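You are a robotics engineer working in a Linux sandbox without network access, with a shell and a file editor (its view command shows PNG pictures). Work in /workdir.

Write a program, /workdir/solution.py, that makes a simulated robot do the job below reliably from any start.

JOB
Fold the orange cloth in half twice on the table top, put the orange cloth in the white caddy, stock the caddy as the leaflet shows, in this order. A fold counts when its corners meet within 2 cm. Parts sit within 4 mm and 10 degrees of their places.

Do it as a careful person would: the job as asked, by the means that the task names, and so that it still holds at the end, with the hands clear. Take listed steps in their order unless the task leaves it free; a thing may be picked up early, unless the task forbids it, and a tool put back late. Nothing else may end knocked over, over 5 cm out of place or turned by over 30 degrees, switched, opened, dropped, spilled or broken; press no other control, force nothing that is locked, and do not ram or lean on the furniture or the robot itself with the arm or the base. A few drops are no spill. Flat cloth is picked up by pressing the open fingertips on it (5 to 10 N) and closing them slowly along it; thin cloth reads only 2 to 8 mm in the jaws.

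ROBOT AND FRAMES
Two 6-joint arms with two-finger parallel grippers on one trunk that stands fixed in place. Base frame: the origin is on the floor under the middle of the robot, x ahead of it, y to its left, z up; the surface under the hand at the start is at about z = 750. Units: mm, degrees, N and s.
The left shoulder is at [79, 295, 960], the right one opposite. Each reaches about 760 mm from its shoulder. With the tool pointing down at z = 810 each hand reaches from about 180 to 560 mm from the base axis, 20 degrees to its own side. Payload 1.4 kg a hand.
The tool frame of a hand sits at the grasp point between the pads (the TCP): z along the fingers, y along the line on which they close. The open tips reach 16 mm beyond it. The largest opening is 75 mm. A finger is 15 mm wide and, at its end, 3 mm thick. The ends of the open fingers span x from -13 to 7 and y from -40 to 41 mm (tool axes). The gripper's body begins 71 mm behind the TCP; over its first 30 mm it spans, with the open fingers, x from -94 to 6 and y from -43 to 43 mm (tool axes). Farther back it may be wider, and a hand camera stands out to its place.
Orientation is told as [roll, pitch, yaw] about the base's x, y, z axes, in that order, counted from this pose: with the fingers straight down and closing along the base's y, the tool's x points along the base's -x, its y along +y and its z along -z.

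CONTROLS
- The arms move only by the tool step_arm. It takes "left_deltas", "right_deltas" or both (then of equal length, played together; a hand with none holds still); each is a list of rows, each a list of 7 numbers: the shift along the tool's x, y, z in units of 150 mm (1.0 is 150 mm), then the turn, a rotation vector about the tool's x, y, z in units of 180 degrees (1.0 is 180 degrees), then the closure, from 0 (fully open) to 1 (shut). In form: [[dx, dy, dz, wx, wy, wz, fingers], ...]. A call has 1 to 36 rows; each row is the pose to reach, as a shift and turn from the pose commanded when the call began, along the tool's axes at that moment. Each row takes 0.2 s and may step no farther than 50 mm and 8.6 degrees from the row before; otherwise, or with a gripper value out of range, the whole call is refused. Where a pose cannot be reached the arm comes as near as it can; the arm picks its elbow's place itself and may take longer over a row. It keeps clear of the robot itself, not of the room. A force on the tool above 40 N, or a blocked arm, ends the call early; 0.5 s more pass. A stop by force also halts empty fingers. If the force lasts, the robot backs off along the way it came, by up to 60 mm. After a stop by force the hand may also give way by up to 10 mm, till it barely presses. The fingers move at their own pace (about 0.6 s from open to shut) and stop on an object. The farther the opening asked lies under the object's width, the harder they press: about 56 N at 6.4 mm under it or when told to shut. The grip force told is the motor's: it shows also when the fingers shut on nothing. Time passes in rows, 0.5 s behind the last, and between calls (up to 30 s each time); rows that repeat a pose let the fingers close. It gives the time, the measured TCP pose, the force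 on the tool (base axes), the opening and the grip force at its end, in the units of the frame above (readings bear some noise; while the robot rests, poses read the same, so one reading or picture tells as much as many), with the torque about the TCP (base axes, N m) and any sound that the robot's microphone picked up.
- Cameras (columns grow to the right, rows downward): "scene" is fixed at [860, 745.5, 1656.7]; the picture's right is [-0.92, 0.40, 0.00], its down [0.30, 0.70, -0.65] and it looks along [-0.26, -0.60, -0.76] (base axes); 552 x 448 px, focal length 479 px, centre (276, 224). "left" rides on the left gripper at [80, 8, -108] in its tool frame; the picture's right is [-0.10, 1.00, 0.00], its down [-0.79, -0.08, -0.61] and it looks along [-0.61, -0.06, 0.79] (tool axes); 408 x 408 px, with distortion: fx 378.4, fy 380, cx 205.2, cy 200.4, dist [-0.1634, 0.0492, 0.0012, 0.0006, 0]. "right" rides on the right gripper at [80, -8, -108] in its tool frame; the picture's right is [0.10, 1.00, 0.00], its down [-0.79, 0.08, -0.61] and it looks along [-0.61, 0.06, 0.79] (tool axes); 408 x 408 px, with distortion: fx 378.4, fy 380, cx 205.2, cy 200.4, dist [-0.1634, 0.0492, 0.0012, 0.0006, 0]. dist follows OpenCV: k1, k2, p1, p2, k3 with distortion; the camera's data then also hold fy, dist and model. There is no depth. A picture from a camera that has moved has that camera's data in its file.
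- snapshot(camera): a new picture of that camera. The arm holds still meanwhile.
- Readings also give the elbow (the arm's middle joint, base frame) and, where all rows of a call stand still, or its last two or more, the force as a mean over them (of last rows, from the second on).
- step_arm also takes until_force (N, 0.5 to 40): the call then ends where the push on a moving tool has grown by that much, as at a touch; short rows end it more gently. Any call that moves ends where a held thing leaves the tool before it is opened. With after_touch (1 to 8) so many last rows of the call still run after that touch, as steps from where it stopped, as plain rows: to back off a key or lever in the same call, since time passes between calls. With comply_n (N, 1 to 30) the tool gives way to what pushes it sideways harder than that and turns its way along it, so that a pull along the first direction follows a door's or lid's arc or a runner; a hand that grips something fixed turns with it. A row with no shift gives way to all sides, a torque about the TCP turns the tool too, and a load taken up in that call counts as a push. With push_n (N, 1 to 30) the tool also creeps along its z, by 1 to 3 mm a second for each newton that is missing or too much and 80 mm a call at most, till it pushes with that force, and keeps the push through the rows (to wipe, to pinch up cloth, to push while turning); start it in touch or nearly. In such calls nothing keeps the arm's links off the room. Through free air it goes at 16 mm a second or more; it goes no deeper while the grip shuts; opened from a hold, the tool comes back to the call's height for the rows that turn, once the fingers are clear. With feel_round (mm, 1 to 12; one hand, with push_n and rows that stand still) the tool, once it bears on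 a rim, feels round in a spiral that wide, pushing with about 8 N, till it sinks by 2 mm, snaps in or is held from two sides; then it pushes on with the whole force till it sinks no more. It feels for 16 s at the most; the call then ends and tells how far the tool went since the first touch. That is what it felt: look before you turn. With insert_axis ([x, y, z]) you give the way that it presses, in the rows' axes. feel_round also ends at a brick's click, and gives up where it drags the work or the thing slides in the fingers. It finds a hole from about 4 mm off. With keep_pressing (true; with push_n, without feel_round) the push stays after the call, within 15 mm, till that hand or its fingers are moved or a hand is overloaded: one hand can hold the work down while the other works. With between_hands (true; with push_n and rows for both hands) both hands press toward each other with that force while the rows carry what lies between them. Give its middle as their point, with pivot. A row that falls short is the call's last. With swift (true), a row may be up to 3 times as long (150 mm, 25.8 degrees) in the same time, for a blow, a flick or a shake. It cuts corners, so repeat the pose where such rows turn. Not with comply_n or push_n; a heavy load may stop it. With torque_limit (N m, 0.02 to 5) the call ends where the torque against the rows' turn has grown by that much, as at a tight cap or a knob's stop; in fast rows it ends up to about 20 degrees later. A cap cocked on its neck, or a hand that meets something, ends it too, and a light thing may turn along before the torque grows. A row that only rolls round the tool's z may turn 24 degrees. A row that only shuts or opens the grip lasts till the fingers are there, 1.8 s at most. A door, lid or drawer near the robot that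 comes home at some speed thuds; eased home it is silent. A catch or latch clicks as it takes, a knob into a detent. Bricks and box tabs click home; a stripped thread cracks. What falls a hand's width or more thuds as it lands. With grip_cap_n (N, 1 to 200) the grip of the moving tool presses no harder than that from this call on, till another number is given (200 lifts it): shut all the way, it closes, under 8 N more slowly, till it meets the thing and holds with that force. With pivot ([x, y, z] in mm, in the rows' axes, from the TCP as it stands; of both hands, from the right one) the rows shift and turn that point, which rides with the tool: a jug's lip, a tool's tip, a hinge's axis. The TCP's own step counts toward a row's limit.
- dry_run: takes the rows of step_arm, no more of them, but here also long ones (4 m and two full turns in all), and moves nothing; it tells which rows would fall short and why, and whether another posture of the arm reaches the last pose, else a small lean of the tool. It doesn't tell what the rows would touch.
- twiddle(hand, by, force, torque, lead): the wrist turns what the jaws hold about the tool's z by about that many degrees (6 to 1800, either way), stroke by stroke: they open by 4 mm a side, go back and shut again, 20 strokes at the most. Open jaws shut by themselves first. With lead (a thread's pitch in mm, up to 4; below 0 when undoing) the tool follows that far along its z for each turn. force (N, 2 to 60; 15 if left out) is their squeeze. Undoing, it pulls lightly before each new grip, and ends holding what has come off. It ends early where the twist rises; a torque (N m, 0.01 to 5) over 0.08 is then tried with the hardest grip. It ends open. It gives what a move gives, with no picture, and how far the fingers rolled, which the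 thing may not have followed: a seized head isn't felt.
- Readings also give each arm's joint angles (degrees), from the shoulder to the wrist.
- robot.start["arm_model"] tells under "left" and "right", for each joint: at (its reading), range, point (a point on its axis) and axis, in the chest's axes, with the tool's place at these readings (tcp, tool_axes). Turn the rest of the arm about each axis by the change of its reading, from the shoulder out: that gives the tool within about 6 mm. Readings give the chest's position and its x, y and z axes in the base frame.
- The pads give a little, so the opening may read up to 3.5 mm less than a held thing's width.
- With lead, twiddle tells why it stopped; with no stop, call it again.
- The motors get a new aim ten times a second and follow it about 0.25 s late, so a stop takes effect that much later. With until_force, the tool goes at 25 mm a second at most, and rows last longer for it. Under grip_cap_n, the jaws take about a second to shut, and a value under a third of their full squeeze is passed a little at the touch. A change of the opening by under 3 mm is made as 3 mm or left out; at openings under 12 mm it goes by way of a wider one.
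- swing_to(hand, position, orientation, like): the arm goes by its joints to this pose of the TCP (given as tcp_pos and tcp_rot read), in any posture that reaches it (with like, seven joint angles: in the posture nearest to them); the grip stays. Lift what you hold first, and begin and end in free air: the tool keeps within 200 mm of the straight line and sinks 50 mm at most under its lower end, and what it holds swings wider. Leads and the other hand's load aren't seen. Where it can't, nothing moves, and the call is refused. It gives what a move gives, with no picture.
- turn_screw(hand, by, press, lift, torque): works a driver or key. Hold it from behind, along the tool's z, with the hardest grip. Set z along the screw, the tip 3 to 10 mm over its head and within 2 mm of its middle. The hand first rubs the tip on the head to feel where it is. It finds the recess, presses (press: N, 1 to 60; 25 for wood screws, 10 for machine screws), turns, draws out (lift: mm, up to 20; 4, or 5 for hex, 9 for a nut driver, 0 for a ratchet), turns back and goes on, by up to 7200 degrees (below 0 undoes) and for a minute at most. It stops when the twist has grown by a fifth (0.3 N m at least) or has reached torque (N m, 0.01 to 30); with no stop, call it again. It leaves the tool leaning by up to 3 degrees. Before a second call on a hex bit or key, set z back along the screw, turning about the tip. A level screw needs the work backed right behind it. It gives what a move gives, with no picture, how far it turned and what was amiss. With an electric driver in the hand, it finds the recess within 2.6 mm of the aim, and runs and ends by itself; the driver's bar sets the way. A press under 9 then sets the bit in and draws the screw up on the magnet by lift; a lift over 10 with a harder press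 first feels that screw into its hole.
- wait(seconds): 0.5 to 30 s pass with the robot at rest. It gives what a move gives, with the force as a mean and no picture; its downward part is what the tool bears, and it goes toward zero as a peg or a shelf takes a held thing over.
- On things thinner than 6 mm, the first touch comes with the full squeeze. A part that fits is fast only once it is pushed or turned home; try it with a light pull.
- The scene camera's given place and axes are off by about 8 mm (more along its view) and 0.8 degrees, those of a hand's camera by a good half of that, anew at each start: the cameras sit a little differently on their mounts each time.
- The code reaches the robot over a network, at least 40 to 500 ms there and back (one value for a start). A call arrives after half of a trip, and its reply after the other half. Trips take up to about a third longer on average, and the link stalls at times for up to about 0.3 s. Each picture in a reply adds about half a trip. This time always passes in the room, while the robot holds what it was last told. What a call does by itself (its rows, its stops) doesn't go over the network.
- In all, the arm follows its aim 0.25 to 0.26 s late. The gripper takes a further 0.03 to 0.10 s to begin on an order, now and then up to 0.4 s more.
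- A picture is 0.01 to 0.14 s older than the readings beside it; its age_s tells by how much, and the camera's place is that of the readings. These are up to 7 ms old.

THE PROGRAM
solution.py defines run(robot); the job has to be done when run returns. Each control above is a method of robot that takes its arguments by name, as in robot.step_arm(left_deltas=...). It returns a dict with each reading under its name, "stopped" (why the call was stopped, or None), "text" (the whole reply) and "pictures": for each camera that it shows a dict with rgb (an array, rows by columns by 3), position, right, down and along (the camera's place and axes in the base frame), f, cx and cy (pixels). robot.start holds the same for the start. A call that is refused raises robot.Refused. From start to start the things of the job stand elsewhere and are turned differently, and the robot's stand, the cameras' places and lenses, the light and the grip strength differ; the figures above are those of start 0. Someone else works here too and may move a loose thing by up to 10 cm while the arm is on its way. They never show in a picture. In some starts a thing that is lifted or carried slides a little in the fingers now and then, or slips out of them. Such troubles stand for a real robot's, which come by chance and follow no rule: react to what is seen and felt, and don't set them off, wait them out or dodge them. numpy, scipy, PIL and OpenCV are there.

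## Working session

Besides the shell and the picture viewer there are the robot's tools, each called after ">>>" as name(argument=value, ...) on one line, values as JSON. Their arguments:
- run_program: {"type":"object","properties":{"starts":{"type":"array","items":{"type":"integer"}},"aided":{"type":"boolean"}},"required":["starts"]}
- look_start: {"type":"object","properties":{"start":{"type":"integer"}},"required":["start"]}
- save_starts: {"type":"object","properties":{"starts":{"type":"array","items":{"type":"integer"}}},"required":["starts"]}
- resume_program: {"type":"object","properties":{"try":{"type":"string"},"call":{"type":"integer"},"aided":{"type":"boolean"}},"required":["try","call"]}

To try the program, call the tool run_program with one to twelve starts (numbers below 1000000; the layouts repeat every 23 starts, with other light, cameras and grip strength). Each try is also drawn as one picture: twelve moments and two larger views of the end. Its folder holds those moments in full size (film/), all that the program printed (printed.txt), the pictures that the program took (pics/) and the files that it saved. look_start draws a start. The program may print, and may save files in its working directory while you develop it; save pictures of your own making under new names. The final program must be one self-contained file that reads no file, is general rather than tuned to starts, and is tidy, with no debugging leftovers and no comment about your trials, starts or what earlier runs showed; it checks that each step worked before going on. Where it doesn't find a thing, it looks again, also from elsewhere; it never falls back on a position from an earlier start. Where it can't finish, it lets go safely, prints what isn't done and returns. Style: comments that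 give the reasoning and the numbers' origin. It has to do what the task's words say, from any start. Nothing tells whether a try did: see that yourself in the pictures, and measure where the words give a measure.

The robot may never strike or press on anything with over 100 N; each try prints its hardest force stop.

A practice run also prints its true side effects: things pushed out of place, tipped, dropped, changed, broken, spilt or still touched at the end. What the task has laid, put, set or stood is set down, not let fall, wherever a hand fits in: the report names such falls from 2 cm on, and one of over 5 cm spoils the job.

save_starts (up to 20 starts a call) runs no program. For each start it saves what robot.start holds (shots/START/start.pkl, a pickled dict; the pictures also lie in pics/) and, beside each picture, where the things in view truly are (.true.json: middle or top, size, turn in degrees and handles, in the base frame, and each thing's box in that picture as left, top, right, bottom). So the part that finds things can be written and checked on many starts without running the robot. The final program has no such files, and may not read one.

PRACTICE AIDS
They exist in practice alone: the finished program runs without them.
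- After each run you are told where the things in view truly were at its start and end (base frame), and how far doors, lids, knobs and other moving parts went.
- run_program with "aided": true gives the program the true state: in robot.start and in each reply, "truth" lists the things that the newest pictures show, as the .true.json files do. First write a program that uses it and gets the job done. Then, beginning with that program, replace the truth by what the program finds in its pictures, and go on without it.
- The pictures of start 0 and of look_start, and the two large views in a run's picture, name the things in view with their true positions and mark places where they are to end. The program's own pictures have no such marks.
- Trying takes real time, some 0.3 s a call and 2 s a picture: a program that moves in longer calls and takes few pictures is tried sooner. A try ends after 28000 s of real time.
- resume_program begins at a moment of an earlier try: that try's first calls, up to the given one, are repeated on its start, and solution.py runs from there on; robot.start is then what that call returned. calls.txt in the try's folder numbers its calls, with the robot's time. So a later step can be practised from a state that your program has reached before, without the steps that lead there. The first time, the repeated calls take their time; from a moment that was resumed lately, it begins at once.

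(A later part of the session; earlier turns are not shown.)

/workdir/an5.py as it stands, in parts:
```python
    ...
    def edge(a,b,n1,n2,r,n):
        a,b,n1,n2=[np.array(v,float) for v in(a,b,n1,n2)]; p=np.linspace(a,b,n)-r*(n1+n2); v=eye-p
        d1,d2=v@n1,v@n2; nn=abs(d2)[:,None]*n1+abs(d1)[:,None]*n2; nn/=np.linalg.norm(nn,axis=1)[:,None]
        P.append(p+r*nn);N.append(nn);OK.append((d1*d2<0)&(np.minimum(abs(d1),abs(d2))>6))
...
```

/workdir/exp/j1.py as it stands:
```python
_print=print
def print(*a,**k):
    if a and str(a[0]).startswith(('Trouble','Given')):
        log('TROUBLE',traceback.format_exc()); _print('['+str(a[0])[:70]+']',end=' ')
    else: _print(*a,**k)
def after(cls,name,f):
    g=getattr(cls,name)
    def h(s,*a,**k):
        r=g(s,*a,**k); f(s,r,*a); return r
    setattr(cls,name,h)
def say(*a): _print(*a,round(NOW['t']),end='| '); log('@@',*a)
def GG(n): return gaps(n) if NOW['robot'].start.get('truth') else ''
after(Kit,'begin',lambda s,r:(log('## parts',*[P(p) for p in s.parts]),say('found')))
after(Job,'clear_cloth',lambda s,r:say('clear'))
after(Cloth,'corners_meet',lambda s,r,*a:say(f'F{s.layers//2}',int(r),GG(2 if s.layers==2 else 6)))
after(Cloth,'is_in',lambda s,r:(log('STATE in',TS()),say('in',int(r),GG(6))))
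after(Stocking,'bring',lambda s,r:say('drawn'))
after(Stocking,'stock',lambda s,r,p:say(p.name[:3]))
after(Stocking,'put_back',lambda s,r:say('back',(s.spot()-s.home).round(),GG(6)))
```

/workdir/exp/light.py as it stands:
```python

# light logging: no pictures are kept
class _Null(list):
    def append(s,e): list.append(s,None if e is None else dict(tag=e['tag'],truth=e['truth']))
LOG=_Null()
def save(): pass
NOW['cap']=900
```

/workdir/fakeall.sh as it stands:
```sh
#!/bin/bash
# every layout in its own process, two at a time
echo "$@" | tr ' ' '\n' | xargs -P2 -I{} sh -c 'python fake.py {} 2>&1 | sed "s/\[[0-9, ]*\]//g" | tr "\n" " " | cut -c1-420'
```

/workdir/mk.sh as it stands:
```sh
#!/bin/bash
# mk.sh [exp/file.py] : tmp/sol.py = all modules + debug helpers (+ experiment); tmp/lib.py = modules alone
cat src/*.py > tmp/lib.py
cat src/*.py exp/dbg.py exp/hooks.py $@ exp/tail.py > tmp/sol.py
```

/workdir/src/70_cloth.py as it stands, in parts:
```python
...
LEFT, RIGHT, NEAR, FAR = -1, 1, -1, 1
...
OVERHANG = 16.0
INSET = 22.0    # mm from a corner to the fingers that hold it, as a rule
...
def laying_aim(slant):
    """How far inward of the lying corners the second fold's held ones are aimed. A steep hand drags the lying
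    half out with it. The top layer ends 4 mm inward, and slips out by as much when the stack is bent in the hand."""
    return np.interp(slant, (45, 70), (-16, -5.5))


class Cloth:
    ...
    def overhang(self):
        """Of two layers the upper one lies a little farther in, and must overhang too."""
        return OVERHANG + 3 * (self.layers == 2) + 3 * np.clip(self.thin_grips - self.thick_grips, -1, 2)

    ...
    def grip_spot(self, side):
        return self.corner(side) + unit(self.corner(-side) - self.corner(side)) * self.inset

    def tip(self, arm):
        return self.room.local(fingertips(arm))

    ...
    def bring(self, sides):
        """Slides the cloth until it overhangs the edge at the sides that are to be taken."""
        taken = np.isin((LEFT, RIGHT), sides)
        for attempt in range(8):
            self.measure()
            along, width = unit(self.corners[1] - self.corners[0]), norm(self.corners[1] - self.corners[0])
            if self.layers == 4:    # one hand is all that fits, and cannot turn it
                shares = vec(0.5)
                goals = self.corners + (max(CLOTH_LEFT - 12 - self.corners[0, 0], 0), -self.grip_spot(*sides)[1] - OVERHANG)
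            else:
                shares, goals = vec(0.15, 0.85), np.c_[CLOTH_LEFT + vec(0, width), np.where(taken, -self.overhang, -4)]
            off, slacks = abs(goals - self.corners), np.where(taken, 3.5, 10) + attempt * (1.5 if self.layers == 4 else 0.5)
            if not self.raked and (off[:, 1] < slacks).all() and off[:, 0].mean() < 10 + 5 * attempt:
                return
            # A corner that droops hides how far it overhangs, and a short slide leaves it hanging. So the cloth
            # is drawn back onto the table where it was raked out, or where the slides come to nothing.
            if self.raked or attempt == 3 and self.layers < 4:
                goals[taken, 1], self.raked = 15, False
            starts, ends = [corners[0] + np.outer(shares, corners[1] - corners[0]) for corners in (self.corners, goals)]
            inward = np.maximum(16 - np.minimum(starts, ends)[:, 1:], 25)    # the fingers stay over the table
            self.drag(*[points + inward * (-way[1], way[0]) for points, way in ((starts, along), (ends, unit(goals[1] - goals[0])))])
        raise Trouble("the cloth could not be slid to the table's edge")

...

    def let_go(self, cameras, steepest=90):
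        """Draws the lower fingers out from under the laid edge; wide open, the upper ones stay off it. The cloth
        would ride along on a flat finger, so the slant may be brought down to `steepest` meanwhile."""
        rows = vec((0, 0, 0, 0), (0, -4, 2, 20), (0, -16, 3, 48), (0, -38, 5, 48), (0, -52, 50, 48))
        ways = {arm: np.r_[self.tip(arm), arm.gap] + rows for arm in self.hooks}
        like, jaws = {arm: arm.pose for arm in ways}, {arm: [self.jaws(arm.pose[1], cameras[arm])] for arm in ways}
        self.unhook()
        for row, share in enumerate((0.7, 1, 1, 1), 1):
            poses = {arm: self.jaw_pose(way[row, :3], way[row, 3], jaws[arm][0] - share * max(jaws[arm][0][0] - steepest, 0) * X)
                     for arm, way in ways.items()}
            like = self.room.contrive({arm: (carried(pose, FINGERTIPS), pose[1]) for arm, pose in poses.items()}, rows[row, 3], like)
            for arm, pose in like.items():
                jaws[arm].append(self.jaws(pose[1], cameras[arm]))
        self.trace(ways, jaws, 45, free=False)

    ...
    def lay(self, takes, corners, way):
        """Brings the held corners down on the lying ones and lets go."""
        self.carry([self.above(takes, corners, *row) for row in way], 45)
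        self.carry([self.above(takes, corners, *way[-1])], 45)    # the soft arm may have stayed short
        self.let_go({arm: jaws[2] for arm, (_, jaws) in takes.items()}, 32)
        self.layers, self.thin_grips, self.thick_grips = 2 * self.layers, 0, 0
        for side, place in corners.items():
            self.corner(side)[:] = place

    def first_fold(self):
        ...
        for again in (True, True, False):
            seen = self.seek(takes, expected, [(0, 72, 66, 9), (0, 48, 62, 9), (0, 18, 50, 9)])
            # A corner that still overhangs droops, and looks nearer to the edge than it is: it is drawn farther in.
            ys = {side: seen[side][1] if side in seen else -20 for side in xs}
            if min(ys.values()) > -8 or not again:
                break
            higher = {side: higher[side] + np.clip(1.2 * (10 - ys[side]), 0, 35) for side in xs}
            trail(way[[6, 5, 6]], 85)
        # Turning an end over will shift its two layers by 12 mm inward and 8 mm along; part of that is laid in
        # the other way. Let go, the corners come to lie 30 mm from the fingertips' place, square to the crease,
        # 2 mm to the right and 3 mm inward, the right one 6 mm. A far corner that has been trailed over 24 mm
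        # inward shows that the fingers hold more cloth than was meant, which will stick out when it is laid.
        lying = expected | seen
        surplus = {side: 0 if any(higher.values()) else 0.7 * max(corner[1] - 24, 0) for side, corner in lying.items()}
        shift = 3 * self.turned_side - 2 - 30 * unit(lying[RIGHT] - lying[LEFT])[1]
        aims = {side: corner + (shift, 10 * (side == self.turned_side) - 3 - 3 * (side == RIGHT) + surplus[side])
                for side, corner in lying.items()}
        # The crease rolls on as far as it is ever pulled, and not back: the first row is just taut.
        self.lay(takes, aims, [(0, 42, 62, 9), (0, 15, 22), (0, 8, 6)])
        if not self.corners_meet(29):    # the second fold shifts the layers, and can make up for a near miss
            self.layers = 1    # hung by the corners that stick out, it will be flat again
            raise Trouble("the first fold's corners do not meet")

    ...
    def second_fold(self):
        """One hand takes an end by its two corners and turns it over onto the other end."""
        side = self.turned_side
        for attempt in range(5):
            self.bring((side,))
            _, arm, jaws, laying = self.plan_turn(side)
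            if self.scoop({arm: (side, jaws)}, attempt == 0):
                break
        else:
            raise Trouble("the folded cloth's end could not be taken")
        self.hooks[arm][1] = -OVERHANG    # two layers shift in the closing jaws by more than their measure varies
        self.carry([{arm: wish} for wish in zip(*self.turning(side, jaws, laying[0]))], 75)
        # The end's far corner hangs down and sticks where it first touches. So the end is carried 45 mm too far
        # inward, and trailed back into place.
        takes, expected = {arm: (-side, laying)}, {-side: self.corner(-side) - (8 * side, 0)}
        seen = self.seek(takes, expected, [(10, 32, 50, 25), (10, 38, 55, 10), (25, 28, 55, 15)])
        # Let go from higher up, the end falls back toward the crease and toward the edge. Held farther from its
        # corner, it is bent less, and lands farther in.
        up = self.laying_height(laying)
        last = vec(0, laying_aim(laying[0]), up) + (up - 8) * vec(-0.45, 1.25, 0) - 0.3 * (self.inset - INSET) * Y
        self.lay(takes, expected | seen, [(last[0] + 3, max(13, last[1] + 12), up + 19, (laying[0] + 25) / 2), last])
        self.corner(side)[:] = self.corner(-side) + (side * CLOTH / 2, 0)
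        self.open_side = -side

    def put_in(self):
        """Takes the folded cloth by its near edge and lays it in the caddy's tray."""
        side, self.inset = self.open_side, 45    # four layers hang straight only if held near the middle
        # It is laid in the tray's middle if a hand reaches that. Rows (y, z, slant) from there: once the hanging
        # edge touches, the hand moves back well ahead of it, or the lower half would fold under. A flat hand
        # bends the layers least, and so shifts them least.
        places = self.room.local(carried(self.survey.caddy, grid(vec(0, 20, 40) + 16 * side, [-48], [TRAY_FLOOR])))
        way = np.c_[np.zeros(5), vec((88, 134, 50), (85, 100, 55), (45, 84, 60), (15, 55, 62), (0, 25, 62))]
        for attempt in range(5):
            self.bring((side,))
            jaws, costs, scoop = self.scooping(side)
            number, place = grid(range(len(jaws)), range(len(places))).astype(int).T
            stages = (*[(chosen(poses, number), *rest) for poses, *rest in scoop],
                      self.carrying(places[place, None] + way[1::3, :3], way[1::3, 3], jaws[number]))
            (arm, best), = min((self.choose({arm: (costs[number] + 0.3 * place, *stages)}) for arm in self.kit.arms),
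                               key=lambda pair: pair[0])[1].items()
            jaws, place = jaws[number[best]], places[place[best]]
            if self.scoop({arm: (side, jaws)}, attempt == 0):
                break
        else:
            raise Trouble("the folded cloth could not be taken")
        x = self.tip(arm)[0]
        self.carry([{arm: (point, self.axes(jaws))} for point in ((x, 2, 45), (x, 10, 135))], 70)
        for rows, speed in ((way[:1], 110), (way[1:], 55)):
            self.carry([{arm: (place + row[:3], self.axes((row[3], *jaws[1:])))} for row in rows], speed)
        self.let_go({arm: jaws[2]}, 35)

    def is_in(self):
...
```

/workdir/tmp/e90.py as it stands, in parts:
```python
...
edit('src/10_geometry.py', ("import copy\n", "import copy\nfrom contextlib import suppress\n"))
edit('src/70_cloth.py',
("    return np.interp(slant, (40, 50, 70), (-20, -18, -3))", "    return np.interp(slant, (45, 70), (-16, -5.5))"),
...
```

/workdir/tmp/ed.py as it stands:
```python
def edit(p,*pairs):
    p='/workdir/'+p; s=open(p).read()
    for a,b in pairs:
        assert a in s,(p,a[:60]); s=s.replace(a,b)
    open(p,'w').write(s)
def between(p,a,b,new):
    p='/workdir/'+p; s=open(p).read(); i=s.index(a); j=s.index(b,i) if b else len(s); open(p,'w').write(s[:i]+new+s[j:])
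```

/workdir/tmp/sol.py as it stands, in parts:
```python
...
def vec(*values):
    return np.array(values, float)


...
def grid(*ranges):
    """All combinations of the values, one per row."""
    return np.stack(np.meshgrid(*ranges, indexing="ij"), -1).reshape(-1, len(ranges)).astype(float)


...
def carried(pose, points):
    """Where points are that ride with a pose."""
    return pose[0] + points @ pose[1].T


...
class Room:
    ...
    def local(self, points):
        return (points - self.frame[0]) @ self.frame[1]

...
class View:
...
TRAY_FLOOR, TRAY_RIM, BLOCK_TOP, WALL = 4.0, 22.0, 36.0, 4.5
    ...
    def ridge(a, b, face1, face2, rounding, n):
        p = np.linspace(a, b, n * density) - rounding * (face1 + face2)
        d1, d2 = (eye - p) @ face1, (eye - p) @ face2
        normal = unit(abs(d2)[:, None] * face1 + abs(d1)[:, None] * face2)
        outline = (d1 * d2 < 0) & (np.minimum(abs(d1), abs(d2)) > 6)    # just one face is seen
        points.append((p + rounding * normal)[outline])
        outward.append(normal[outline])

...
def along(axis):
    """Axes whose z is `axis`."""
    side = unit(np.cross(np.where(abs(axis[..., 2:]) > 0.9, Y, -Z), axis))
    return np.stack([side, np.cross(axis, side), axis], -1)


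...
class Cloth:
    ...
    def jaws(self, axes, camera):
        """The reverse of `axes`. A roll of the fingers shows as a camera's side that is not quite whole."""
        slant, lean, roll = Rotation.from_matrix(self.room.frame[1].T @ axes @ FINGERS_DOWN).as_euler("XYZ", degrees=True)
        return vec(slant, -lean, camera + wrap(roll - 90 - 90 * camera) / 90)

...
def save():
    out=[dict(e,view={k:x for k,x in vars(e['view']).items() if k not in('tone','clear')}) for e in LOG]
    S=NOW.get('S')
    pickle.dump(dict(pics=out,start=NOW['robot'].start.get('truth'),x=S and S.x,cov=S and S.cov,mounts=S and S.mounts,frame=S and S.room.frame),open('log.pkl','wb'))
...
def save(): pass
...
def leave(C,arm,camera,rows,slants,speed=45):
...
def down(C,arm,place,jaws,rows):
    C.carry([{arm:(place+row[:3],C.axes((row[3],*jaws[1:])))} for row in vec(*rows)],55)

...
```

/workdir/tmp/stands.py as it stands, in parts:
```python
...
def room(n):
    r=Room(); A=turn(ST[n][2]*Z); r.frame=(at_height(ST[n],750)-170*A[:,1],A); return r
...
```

>>> resume_program(try="069_start2701", call=143, aided=true)

```text
start 2701: the program ran to its end; ended at 302 s after 7 calls; force stops 0; side effects: none; picture: runs/074_start2701/film.png
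truly, at the start (base frame, mm): orange cloth middle [516.0, 102.0, 754.0], its own corners [[509.0, 276.0, 754.0], [342.0, 92.0, 753.0], [534.0, -61.0, 753.0], [676.0, 101.0, 753.0]], 97% lying open; white caddy top [723.0, 281.0, 754.0], turned -135.0 degrees; sealed blue spray middle [275.0, -187.0, 765.0], turned -35.0 degrees; small refill bottle middle [409.0, 40.0, 771.0], turned -29.0 degrees; small water bottle middle [253.0, -29.0, 800.0], turned 119.0 degrees; orange funnel middle [412.0, -81.0, 787.0], turned -35.0 degrees; neck brush middle [375.0, -135.0, 812.0], turned -35.0 degrees; kit board middle [343.0, -66.0, 769.0], turned -125.0 degrees; wiping cloth middle [429.0, -272.0, 760.0], its own corners [[439.0, -219.0, 753.0], [548.0, -249.0, 753.0], [480.0, -316.0, 760.0], [297.0, -264.0, 767.0]], 65% lying open; sponge middle [580.0, -99.0, 766.0]; label middle [635.0, -263.0, 751.0], turned -45.0 degrees; small funnel middle [665.0, -7.0, 784.0], turned -45.0 degrees; label middle [659.0, -239.0, 751.0], turned -45.0 degrees; bottle carton lid middle [569.0, -457.0, 878.0], turned to -0.0 degrees (shut 0.0, open 150.0); label backing card middle [665.0, -269.0, 750.0], turned -45.0 degrees; black spray button middle [740.0, -101.0, 863.0], slid to -0.0 (shut 0.0, open 6.0)
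truly, at the end (base frame, mm): orange cloth middle [727.0, 281.0, 769.0], its own corners [[738.0, 363.0, 762.0], [745.0, 359.0, 769.0], [728.0, 357.0, 773.0], [743.0, 361.0, 757.0]], 26% lying open; white caddy top [723.0, 281.0, 754.0], turned -135.0 degrees; sealed blue spray middle [275.0, -187.0, 765.0], turned -35.0 degrees; small refill bottle middle [340.0, -34.0, 800.0], turned 153.0 degrees; orange funnel middle [412.0, -81.0, 787.0], turned -35.0 degrees; neck brush middle [375.0, -135.0, 812.0], turned -35.0 degrees; white caddy middle [743.0, 261.0, 768.0], turned -135.0 degrees; small funnel middle [665.0, -7.0, 784.0], turned -45.0 degrees; bottle carton lid middle [569.0, -457.0, 878.0], turned to -0.0 degrees (shut 0.0, open 150.0); wiping cloth middle [429.0, -272.0, 760.0], its own corners [[439.0, -219.0, 753.0], [548.0, -249.0, 753.0], [480.0, -316.0, 760.0], [297.0, -264.0, 767.0]], 65% lying open; caddy leaflet middle [965.0, 82.0, 883.0], turned -142.0 degrees; bottle carton middle [576.0, -449.0, 814.0], turned -45.0 degrees; sprayer middle [740.0, -101.0, 806.0], turned -5.0 degrees; black spray button middle [740.0, -101.0, 863.0], slid to -0.0 (shut 0.0, open 6.0); spray bottle middle [740.0, -101.0, 798.0], turned -5.0 degrees
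truly, parts that move: bottle carton lid turns from 0 (shut) to 150 (open) degrees: -0 at the start, -0 to -0 on the way, -0 at the end; black spray button slides from 0 (shut) to 6 (open) mm: -0 at the start, -0 to -0 on the way, -0 at the end; white spray button slides from 0 (shut) to 6 (open) mm: -0 at the start, -0 to -0 on the way, -0 at the end
laid [[-67, 125, 14], [-66, 123, 23], [-68, 129, 27], [-58, 123, 38]] 11 free [[-71, 128, 7], [-69, 123, 12], [-71, 130, 19], [-57, 120, 23]] 17
```

```bash
cd /workdir; python - <<'EOF'
from PIL import Image
import glob
W=408
fs=[f for r in ('070','072','073','071','074') for f in sorted(glob.glob(f'runs/{r}_start*/pics/*left.png'))[-2 if r=='072' else -1:]]
im=Image.new('RGB',(W*3,W*2))
for c,f in enumerate(fs): im.paste(Image.open(f).convert('RGB'),(c%3*W,c//3*W))
im.save('tmp/a.png'); print(fs)
EOF
```

```text
['runs/070_start2712/pics/205_left.png', 'runs/072_start2712/pics/207_left.png', 'runs/072_start2712/pics/210_left.png', 'runs/073_start2712/pics/205_left.png', 'runs/071_start2701/pics/181_left.png', 'runs/074_start2701/pics/182_left.png']
```

View /workdir/tmp/a.png

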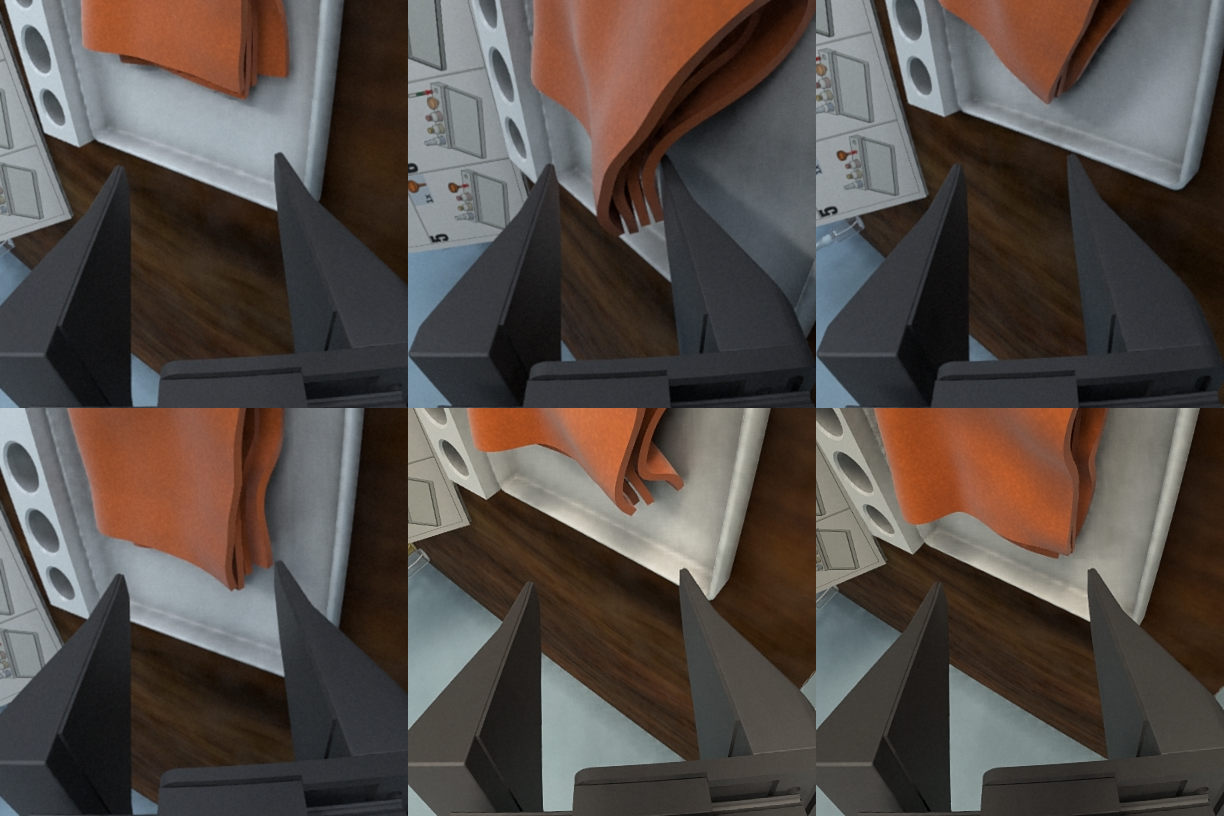

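```bash
cd /workdir; python tmp/f9.py 069 2>&1 | tail -16; cat > exp/v1.py <<'EOF'

def variant(C,arm,place,jaws,side,show):
    place=place+(0,8,0)
    down(C,arm,place,jaws,[(0,80,100,55),(0,45,84,60),(0,15,55,62),(0,0,25,62),(0,-3,8,57)])
    leave(C,arm,jaws[2],[(0,0,0,0),(2*side,-1,0,22),(14*side,-12,1,40),(24*side,-28,7,48),(24*side,-45,55,48)],(56,53,50,45))
EOF
./mk.sh exp/light.py exp/resdata.py exp/r1.py exp/v1.py; cp tmp/sol.py solution.py
```

```text
069 2697 L6   1 sl 50 ln  16 z 22 sj   35, -10 hook  21, -16 true_hook  17,  -9 seen   2,  -0 tip  24,   4 held -16,  -7 moved  -3, -15 fell  -6,  -0 res   5,  12
069 2707 L16  1 sl 60 ln  18 z 20 sj   30, -10 hook  30, -16 true_hook  28,  -8 seen  -1,  -4 tip  30,   1 held -31,  -9 moved  -1,  -8 fell   0,  -5 res   0,  -5
069 2695 L4   1 sl 60 ln  19 z 18 sj   30, -10 hook  31, -16 true_hook  26,  -9 seen   0,  -0 tip  33,   2 held -28, -11 moved  -1,  -8 fell   1,  -4 res   7,  -5
069 2704 L13  1 sl 60 ln  42 z 30 sj   30, -40 hook  20, -16 true_hook  17, -11 seen  -6,   1 tip  10,  23 held  -6, -10 moved  -0,   0 fell  -6,  -8 res  -1,   5
069 2712 L21  1 sl 60 ln  42 z 30 sj   30, -40 hook  22, -16 true_hook  16, -10 seen   1,  -2 tip  18,  22 held -23, -10 moved   0,   0 fell  -4,  -2 res  -8,  10
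069 2711 L20  1 sl 60 ln  43 z 32 sj   30, -40 hook  24, -16 true_hook  25, -10 seen  -2,  -3 tip  18,  21 held -22, -14 moved   0,   0 fell  -7,  -6 res -11,   2
069 2698 L7   1 sl 70 ln  16 z 17 sj   40, -10 hook  30, -16 true_hook  24, -14 seen   5,   0 tip  35,   7 held -38,  -9 moved  -2,  -5 fell   1,  -5 res   0,  -2
069 2700 L9   1 sl 69 ln  16 z 16 sj   40, -10 hook  23, -16 true_hook  17, -11 seen  -1,  -3 tip  25,   7 held -23, -11 moved  -2,  -6 fell  -2,  -2 res   1,   0
069 2694 L3   1 sl 70 ln  17 z 19 sj   40, -10 hook  23, -16 true_hook  14, -15 seen   1,   0 tip  26,  10 held -22, -20 moved  -2,  -1 fell  -2,  -2 res   4, -11
069 2701 L10  1 sl 70 ln  17 z 17 sj   35, -10 hook  22, -16 true_hook  13,  -7 seen   4,   0 tip  28,  10 held -23, -10 moved   0,  -3 fell  -2,   4 res   4,   7
069 2693 L2   1 sl 69 ln  17 z 17 sj   40, -10 hook  22, -16 true_hook  17, -12 seen   3,  -0 tip  26,   9 held -26, -12 moved  -0,  -2 fell   2,   0 res   2,   0
069 2709 L18  1 sl 69 ln  29 z 19 sj   30, -20 hook  40, -16 true_hook  49,  -7 seen  -7,  -4 tip  33,   4 held -41, -10 moved  -1,  -6 fell  -1,  -3 res  -8,  -2
```

>>> resume_program(try="069_start2712", call=163, aided=true)

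```text
start 2712: the program ran to its end; ended at 371 s after 6 calls; force stops 0; side effects: none; picture: runs/075_start2712/film.png
truly, at the start (base frame, mm): orange cloth middle [438.0, 331.0, 754.0], its own corners [[331.0, 468.0, 754.0], [302.0, 222.0, 753.0], [547.0, 208.0, 753.0], [569.0, 423.0, 753.0]], 98% lying open; table top top [750.0, 552.0, 750.0], turned 0.0 degrees; white caddy top [463.0, 610.0, 754.0], turned -90.0 degrees; sealed blue spray middle [409.0, 36.0, 814.0], turned -172.0 degrees; small refill bottle middle [349.0, -34.0, 768.0], turned -6.0 degrees; small water bottle middle [334.0, 119.0, 800.0], turned 136.0 degrees; orange funnel middle [409.0, 130.0, 787.0], turned -18.0 degrees; neck brush middle [480.0, 51.0, 812.0], turned -1.0 degrees; small funnel middle [625.0, 365.0, 784.0], turned 0.0 degrees; white caddy middle [491.0, 610.0, 768.0], turned -90.0 degrees; kit board middle [415.0, 90.0, 769.0], turned -91.0 degrees; sponge middle [630.0, 240.0, 766.0]; dust cap middle [745.0, 352.0, 862.0], turned 40.0 degrees; black spray button middle [745.0, 352.0, 863.0], slid to -0.0 (shut 0.0, open 6.0); sprayer middle [745.0, 352.0, 806.0], turned 40.0 degrees
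truly, at the end (base frame, mm): orange cloth middle [464.0, 602.0, 769.0], its own corners [[413.0, 658.0, 779.0], [415.0, 666.0, 783.0], [417.0, 664.0, 789.0], [410.0, 656.0, 774.0]], 26% lying open; table top top [750.0, 552.0, 750.0], turned 0.0 degrees; white caddy top [463.0, 610.0, 754.0], turned -90.0 degrees; sealed blue spray middle [409.0, 36.0, 814.0], turned -172.0 degrees; small refill bottle middle [349.0, -34.0, 768.0], turned -6.0 degrees; small water bottle middle [438.0, -52.0, 794.0], turned 85.0 degrees; orange funnel middle [409.0, 130.0, 787.0], turned -18.0 degrees; neck brush middle [480.0, 51.0, 812.0], turned -1.0 degrees; white caddy middle [491.0, 610.0, 768.0], turned -90.0 degrees; small funnel middle [625.0, 365.0, 784.0], turned 0.0 degrees; caddy leaflet middle [802.0, 690.0, 883.0], turned -85.0 degrees
truly, parts that move: black spray button slides from 0 (shut) to 6 (open) mm: -0 at the start, -0 to -0 on the way, -0 at the end
free [[-46, 117, 24], [-48, 120, 29], [-56, 122, 33], [-54, 124, 39]] 11
```

>>> resume_program(try="069_start2701", call=143, aided=true)

```text
start 2701: the program ran to its end; ended at 302 s after 6 calls; force stops 0; side effects: none; picture: runs/076_start2701/film.png
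truly, at the start (base frame, mm): orange cloth middle [516.0, 102.0, 754.0], its own corners [[509.0, 276.0, 754.0], [342.0, 92.0, 753.0], [534.0, -61.0, 753.0], [676.0, 101.0, 753.0]], 97% lying open; white caddy top [723.0, 281.0, 754.0], turned -135.0 degrees; sealed blue spray middle [275.0, -187.0, 765.0], turned -35.0 degrees; small refill bottle middle [409.0, 40.0, 771.0], turned -29.0 degrees; small water bottle middle [253.0, -29.0, 800.0], turned 119.0 degrees; orange funnel middle [412.0, -81.0, 787.0], turned -35.0 degrees; neck brush middle [375.0, -135.0, 812.0], turned -35.0 degrees; kit board middle [343.0, -66.0, 769.0], turned -125.0 degrees; wiping cloth middle [429.0, -272.0, 760.0], its own corners [[439.0, -219.0, 753.0], [548.0, -249.0, 753.0], [480.0, -316.0, 760.0], [297.0, -264.0, 767.0]], 65% lying open; sponge middle [580.0, -99.0, 766.0]; label middle [635.0, -263.0, 751.0], turned -45.0 degrees; small funnel middle [665.0, -7.0, 784.0], turned -45.0 degrees; label middle [659.0, -239.0, 751.0], turned -45.0 degrees; bottle carton lid middle [569.0, -457.0, 878.0], turned to -0.0 degrees (shut 0.0, open 150.0); label backing card middle [665.0, -269.0, 750.0], turned -45.0 degrees; black spray button middle [740.0, -101.0, 863.0], slid to -0.0 (shut 0.0, open 6.0)
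truly, at the end (base frame, mm): orange cloth middle [729.0, 282.0, 769.0], its own corners [[738.0, 362.0, 763.0], [745.0, 359.0, 769.0], [729.0, 358.0, 773.0], [745.0, 361.0, 757.0]], 25% lying open; white caddy top [723.0, 281.0, 754.0], turned -135.0 degrees; sealed blue spray middle [275.0, -187.0, 765.0], turned -35.0 degrees; small refill bottle middle [340.0, -34.0, 800.0], turned 153.0 degrees; small water bottle middle [253.0, -29.0, 800.0], turned 119.0 degrees; orange funnel middle [412.0, -81.0, 787.0], turned -35.0 degrees; neck brush middle [375.0, -135.0, 812.0], turned -35.0 degrees; white caddy middle [743.0, 261.0, 768.0], turned -135.0 degrees; bottle carton lid middle [569.0, -457.0, 878.0], turned to -0.0 degrees (shut 0.0, open 150.0); wiping cloth middle [429.0, -272.0, 760.0], its own corners [[439.0, -219.0, 753.0], [548.0, -249.0, 753.0], [480.0, -316.0, 760.0], [297.0, -264.0, 767.0]], 65% lying open; small funnel middle [665.0, -7.0, 784.0], turned -45.0 degrees; caddy leaflet middle [965.0, 82.0, 883.0], turned -142.0 degrees; bottle carton middle [576.0, -449.0, 814.0], turned -45.0 degrees
truly, parts that move: bottle carton lid turns from 0 (shut) to 150 (open) degrees: -0 at the start, -0 to -0 on the way, -0 at the end; black spray button slides from 0 (shut) to 6 (open) mm: -0 at the start, -0 to -0 on the way, -0 at the end; white spray button slides from 0 (shut) to 6 (open) mm: -0 at the start, -0 to -0 on the way, -0 at the end
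free [[-72, 129, 7], [-68, 123, 13], [-71, 130, 19], [-59, 120, 23]] 16
```

```bash
cd /workdir; grep " go " runs/07[56]*/log.txt | cut -c1-170; cat > tmp/e91.py <<'EOF'
from ed import edit
import os
os.chdir('/workdir')
edit('src/70_cloth.py',
('''    def let_go(self, cameras, steepest=90):
        """Draws the lower fingers out from under the laid edge; wide open, the upper ones stay off it. The cloth
        would ride along on a flat finger, so the slant may be brought down to `steepest` meanwhile."""
        rows = vec((0, 0, 0, 0), (0, -4, 2, 20), (0, -16, 3, 48), (0, -38, 5, 48), (0, -52, 50, 48))
        ways = {arm: np.r_[self.tip(arm), arm.gap] + rows for arm in self.hooks}
''','''    def let_go(self, cameras, rows, steepest, shares):
        """Draws the lower fingers out from under the laid edge, by rows (x, y, z, gap) that count from where they
        are; wide open, the upper ones stay off it. Each row has its share of a turn to the `steepest` slant."""
        rows = vec((0, 0, 0, 0), *rows)
        ways = {arm: np.r_[self.tip(arm), arm.gap] + rows for arm in self.hooks}
'''),
("enumerate((0.7, 1, 1, 1), 1):", "enumerate(shares, 1):"),
('''        self.let_go({arm: jaws[2] for arm, (_, jaws) in takes.items()}, 32)
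''','''        # The cloth would ride along on a flat finger, so that is tipped up at once.
        rows = (0, -4, 2, 20), (0, -16, 3, 48), (0, -38, 5, 48), (0, -52, 50, 48)
        self.let_go({arm: jaws[2] for arm, (_, jaws) in takes.items()}, rows, 32, (0.7, 1, 1, 1))
'''),
('''        # bends the layers least, and so shifts them least.
        places = self.room.local(carried(self.survey.caddy, grid(vec(0, 20, 40) + 16 * side, [-48], [TRAY_FLOOR])))
        way = np.c_[np.zeros(5), vec((88, 134, 50), (85, 100, 55), (45, 84, 60), (15, 55, 62), (0, 25, 62))]
''','''        # bends the layers least, and so shifts them least. It comes down as far as the tray's wall lets it, since
        # the lowest layer sags to both sides of the finger and would keep that ridge.
        places = self.room.local(carried(self.survey.caddy, grid(vec(0, 20, 40) + 16 * side, [-43], [TRAY_FLOOR])))
        way = np.c_[np.zeros(6), vec((83, 134, 50), (80, 100, 55), (45, 84, 60), (15, 55, 62), (2, 25, 62), (0, 10, 57))]
'''),
("way[1::3, :3], way[1::3, 3], jaws[number]))", "way[1::4, :3], way[1::4, 3], jaws[number]))"),
('''        self.let_go({arm: jaws[2]}, 35)
''','''        # Drawn straight back, the finger would take the lowest layer along. On a slant toward the corners, it smooths it.
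        rows = (2 * side, -1, 0, 22), (14 * side, -12, 1, 40), (24 * side, -28, 8, 48), (24 * side, -45, 55, 48)
        self.let_go({arm: jaws[2]}, rows, 45, (0.1, 0.35, 0.6, 1))
'''),
('''        """Of two layers the upper one lies a little farther in, and must overhang too."""
        return OVERHANG + 3 * (self.layers == 2)''','''        """The top layer may lie a little farther in, and must overhang too."""
        return OVERHANG + 3 * (self.layers > 1)'''),
("-self.grip_spot(*sides)[1] - OVERHANG)", "-self.grip_spot(*sides)[1] - self.overhang)"),
("""        # Turning an end over will shift its two layers by 12 mm inward and 8 mm along; part of that is laid in
        # the other way. Let go,""", """        # Turning an end over will shift its two layers by 12 mm inward and 8 mm along, and lifting the stack lets
        # its inner layers slip in by 8 mm; part of that is laid in the other way.
        # Let go,"""),
("10 * (side == self.turned_side) - 3 - 3 * (side == RIGHT) + surplus[side])", "(7 if side == self.turned_side else -7) - 3 * (side == RIGHT) + surplus[side])"),
("""        # Let go from higher up, the end falls back toward the crease and toward the edge. Held farther from its
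        # corner, it is bent less, and lands farther in.
""", """        # Let go from higher up, the end falls back toward the edge. Held farther from its corner, it lands farther in.
"""),
("last = vec(0, laying_aim(laying[0]), up) + (up - 8) * vec(-0.45, 1.25, 0) - 0.3 * (self.inset - INSET) * Y",
 "last = vec(-1, laying_aim(laying[0]) + 1.1 * (up - 8) - 0.3 * (self.inset - INSET), up)"),
)
EOF
cd tmp; python e91.py; cd ..; grep -n -B1 -A6 "Turning an end over will" src/70_cloth.py
```

```text
runs/075_start2712/log.txt: 367.4 c3   go l 17 [-14.3 129.6  19.1] e [2.6 1.8 6.8] [-0.2 -1.  -0.1] F [-2.  -0.9  3.1] gap 8.2  
runs/075_start2712/log.txt: 370.7 c4   go l 13 [-37.7 102.2  88.5] e [-2.2 -0.6 -5.4] [ 0.   0.3 -0.3] F [-0.3  0.4 -1. ] gap 56.1  
runs/076_start2701/log.txt: 298.1 c3   go l 17 [ -8.1 133.5  20.5] e [ 0.4 -2.2  8.2] [-0.6 -1.3 -0.2] F [-2.9 -1.1  2. ] gap 8.3  
runs/076_start2701/log.txt: 301.3 c4   go l 13 [-29.9 106.1  82.8] e [ -2.9   0.3 -12.4] [ 0.6  0.4 -0.4] F [ 0.1  0.  -1.1] gap 56.6  
496-            trail(way[[6, 5, 6]], 85)
497:        # Turning an end over will shift its two layers by 12 mm inward and 8 mm along, and lifting the stack lets
498-        # its inner layers slip in by 8 mm; part of that is laid in the other way.
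499-        # Let go, the corners come to lie 30 mm from the fingertips' place, square to the crease,
500-        # 2 mm to the right and 3 mm inward, the right one 6 mm. A far corner that has been trailed over 24 mm
501-        # inward shows that the fingers hold more cloth than was meant, which will stick out when it is laid.
502-        lying = expected | seen
503-        surplus = {side: 0 if any(higher.values()) else 0.7 * max(corner[1] - 24, 0) for side, corner in lying.items()}
```

```bash
cd /workdir; cat > tmp/e92.py <<'EOF'
from ed import edit
import os
os.chdir('/workdir')
edit('src/70_cloth.py',
("(0, 10, 57))]","(0, 13, 57))]"),
("""        # Let go, the corners come to lie 30 mm from the fingertips' place, square to the crease,
        # 2 mm to the right and 3 mm inward, the right one 6 mm. A far corner that has been trailed over 24 mm
        # inward shows that the fingers hold more cloth than was meant, which will stick out when it is laid.
""","""        # Let go, the corners come to lie 30 mm from the fingertips' place, square to the crease, 2 mm to the
        # right and 3 mm inward, the right one 6 mm. A far corner that has been trailed over 24 mm inward shows
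        # that the fingers hold more cloth than was meant, which will stick out when it is laid.
"""))
EOF
cd tmp; python e92.py; cd ..; ./mk.sh exp/j1.py exp/light.py; awk 'length>132{print FILENAME":"FNR": "length}' src/*.py; ./fakeall.sh 0 13 7 6 2>&1 | tail; cp tmp/sol.py solution.py
```

```text
src/70_cloth.py:179: 134
src/70_cloth.py:181: 136
src/70_cloth.py:247: 133
src/70_cloth.py:315: 140
src/70_cloth.py:416: 133
src/70_cloth.py:424: 134
src/70_cloth.py:526: 140
found 14| clear 42| s 2.7 2.7 s 5.4 s 10.8 in 0  280| drawn 304| spr 330| ref 357| wat 386| fun 412| bru 441| back [-0.  0.  0.]  465| The job is done. 13 time 471 cpu 15.5 
found 13| clear 38| s 2.7 2.7 s 5.4 s 10.8 in 0  265| drawn 289| spr 317| ref 364| wat 419| fun 455| bru 500| back [-0.  0.  0.]  523| The job is done. 0 time 526 cpu 15.7 
found 14| clear 41| s 2.7 2.7 s 5.4 s 10.8 in 0  253| drawn 277| spr 305| ref 328| wat 354| fun 381| bru 407| back [-0. -0.  0.]  434| The job is done. 6 time 439 cpu 14.8 
found 12| clear 35| s 2.7 2.7 s 5.4 s 10.8 in 0  255| drawn 338| spr 388| ref 414| wat 442| fun 488| bru 517| back [ 0. -0.  0.]  540| The job is done. 7 time 547 cpu 22.6 
```

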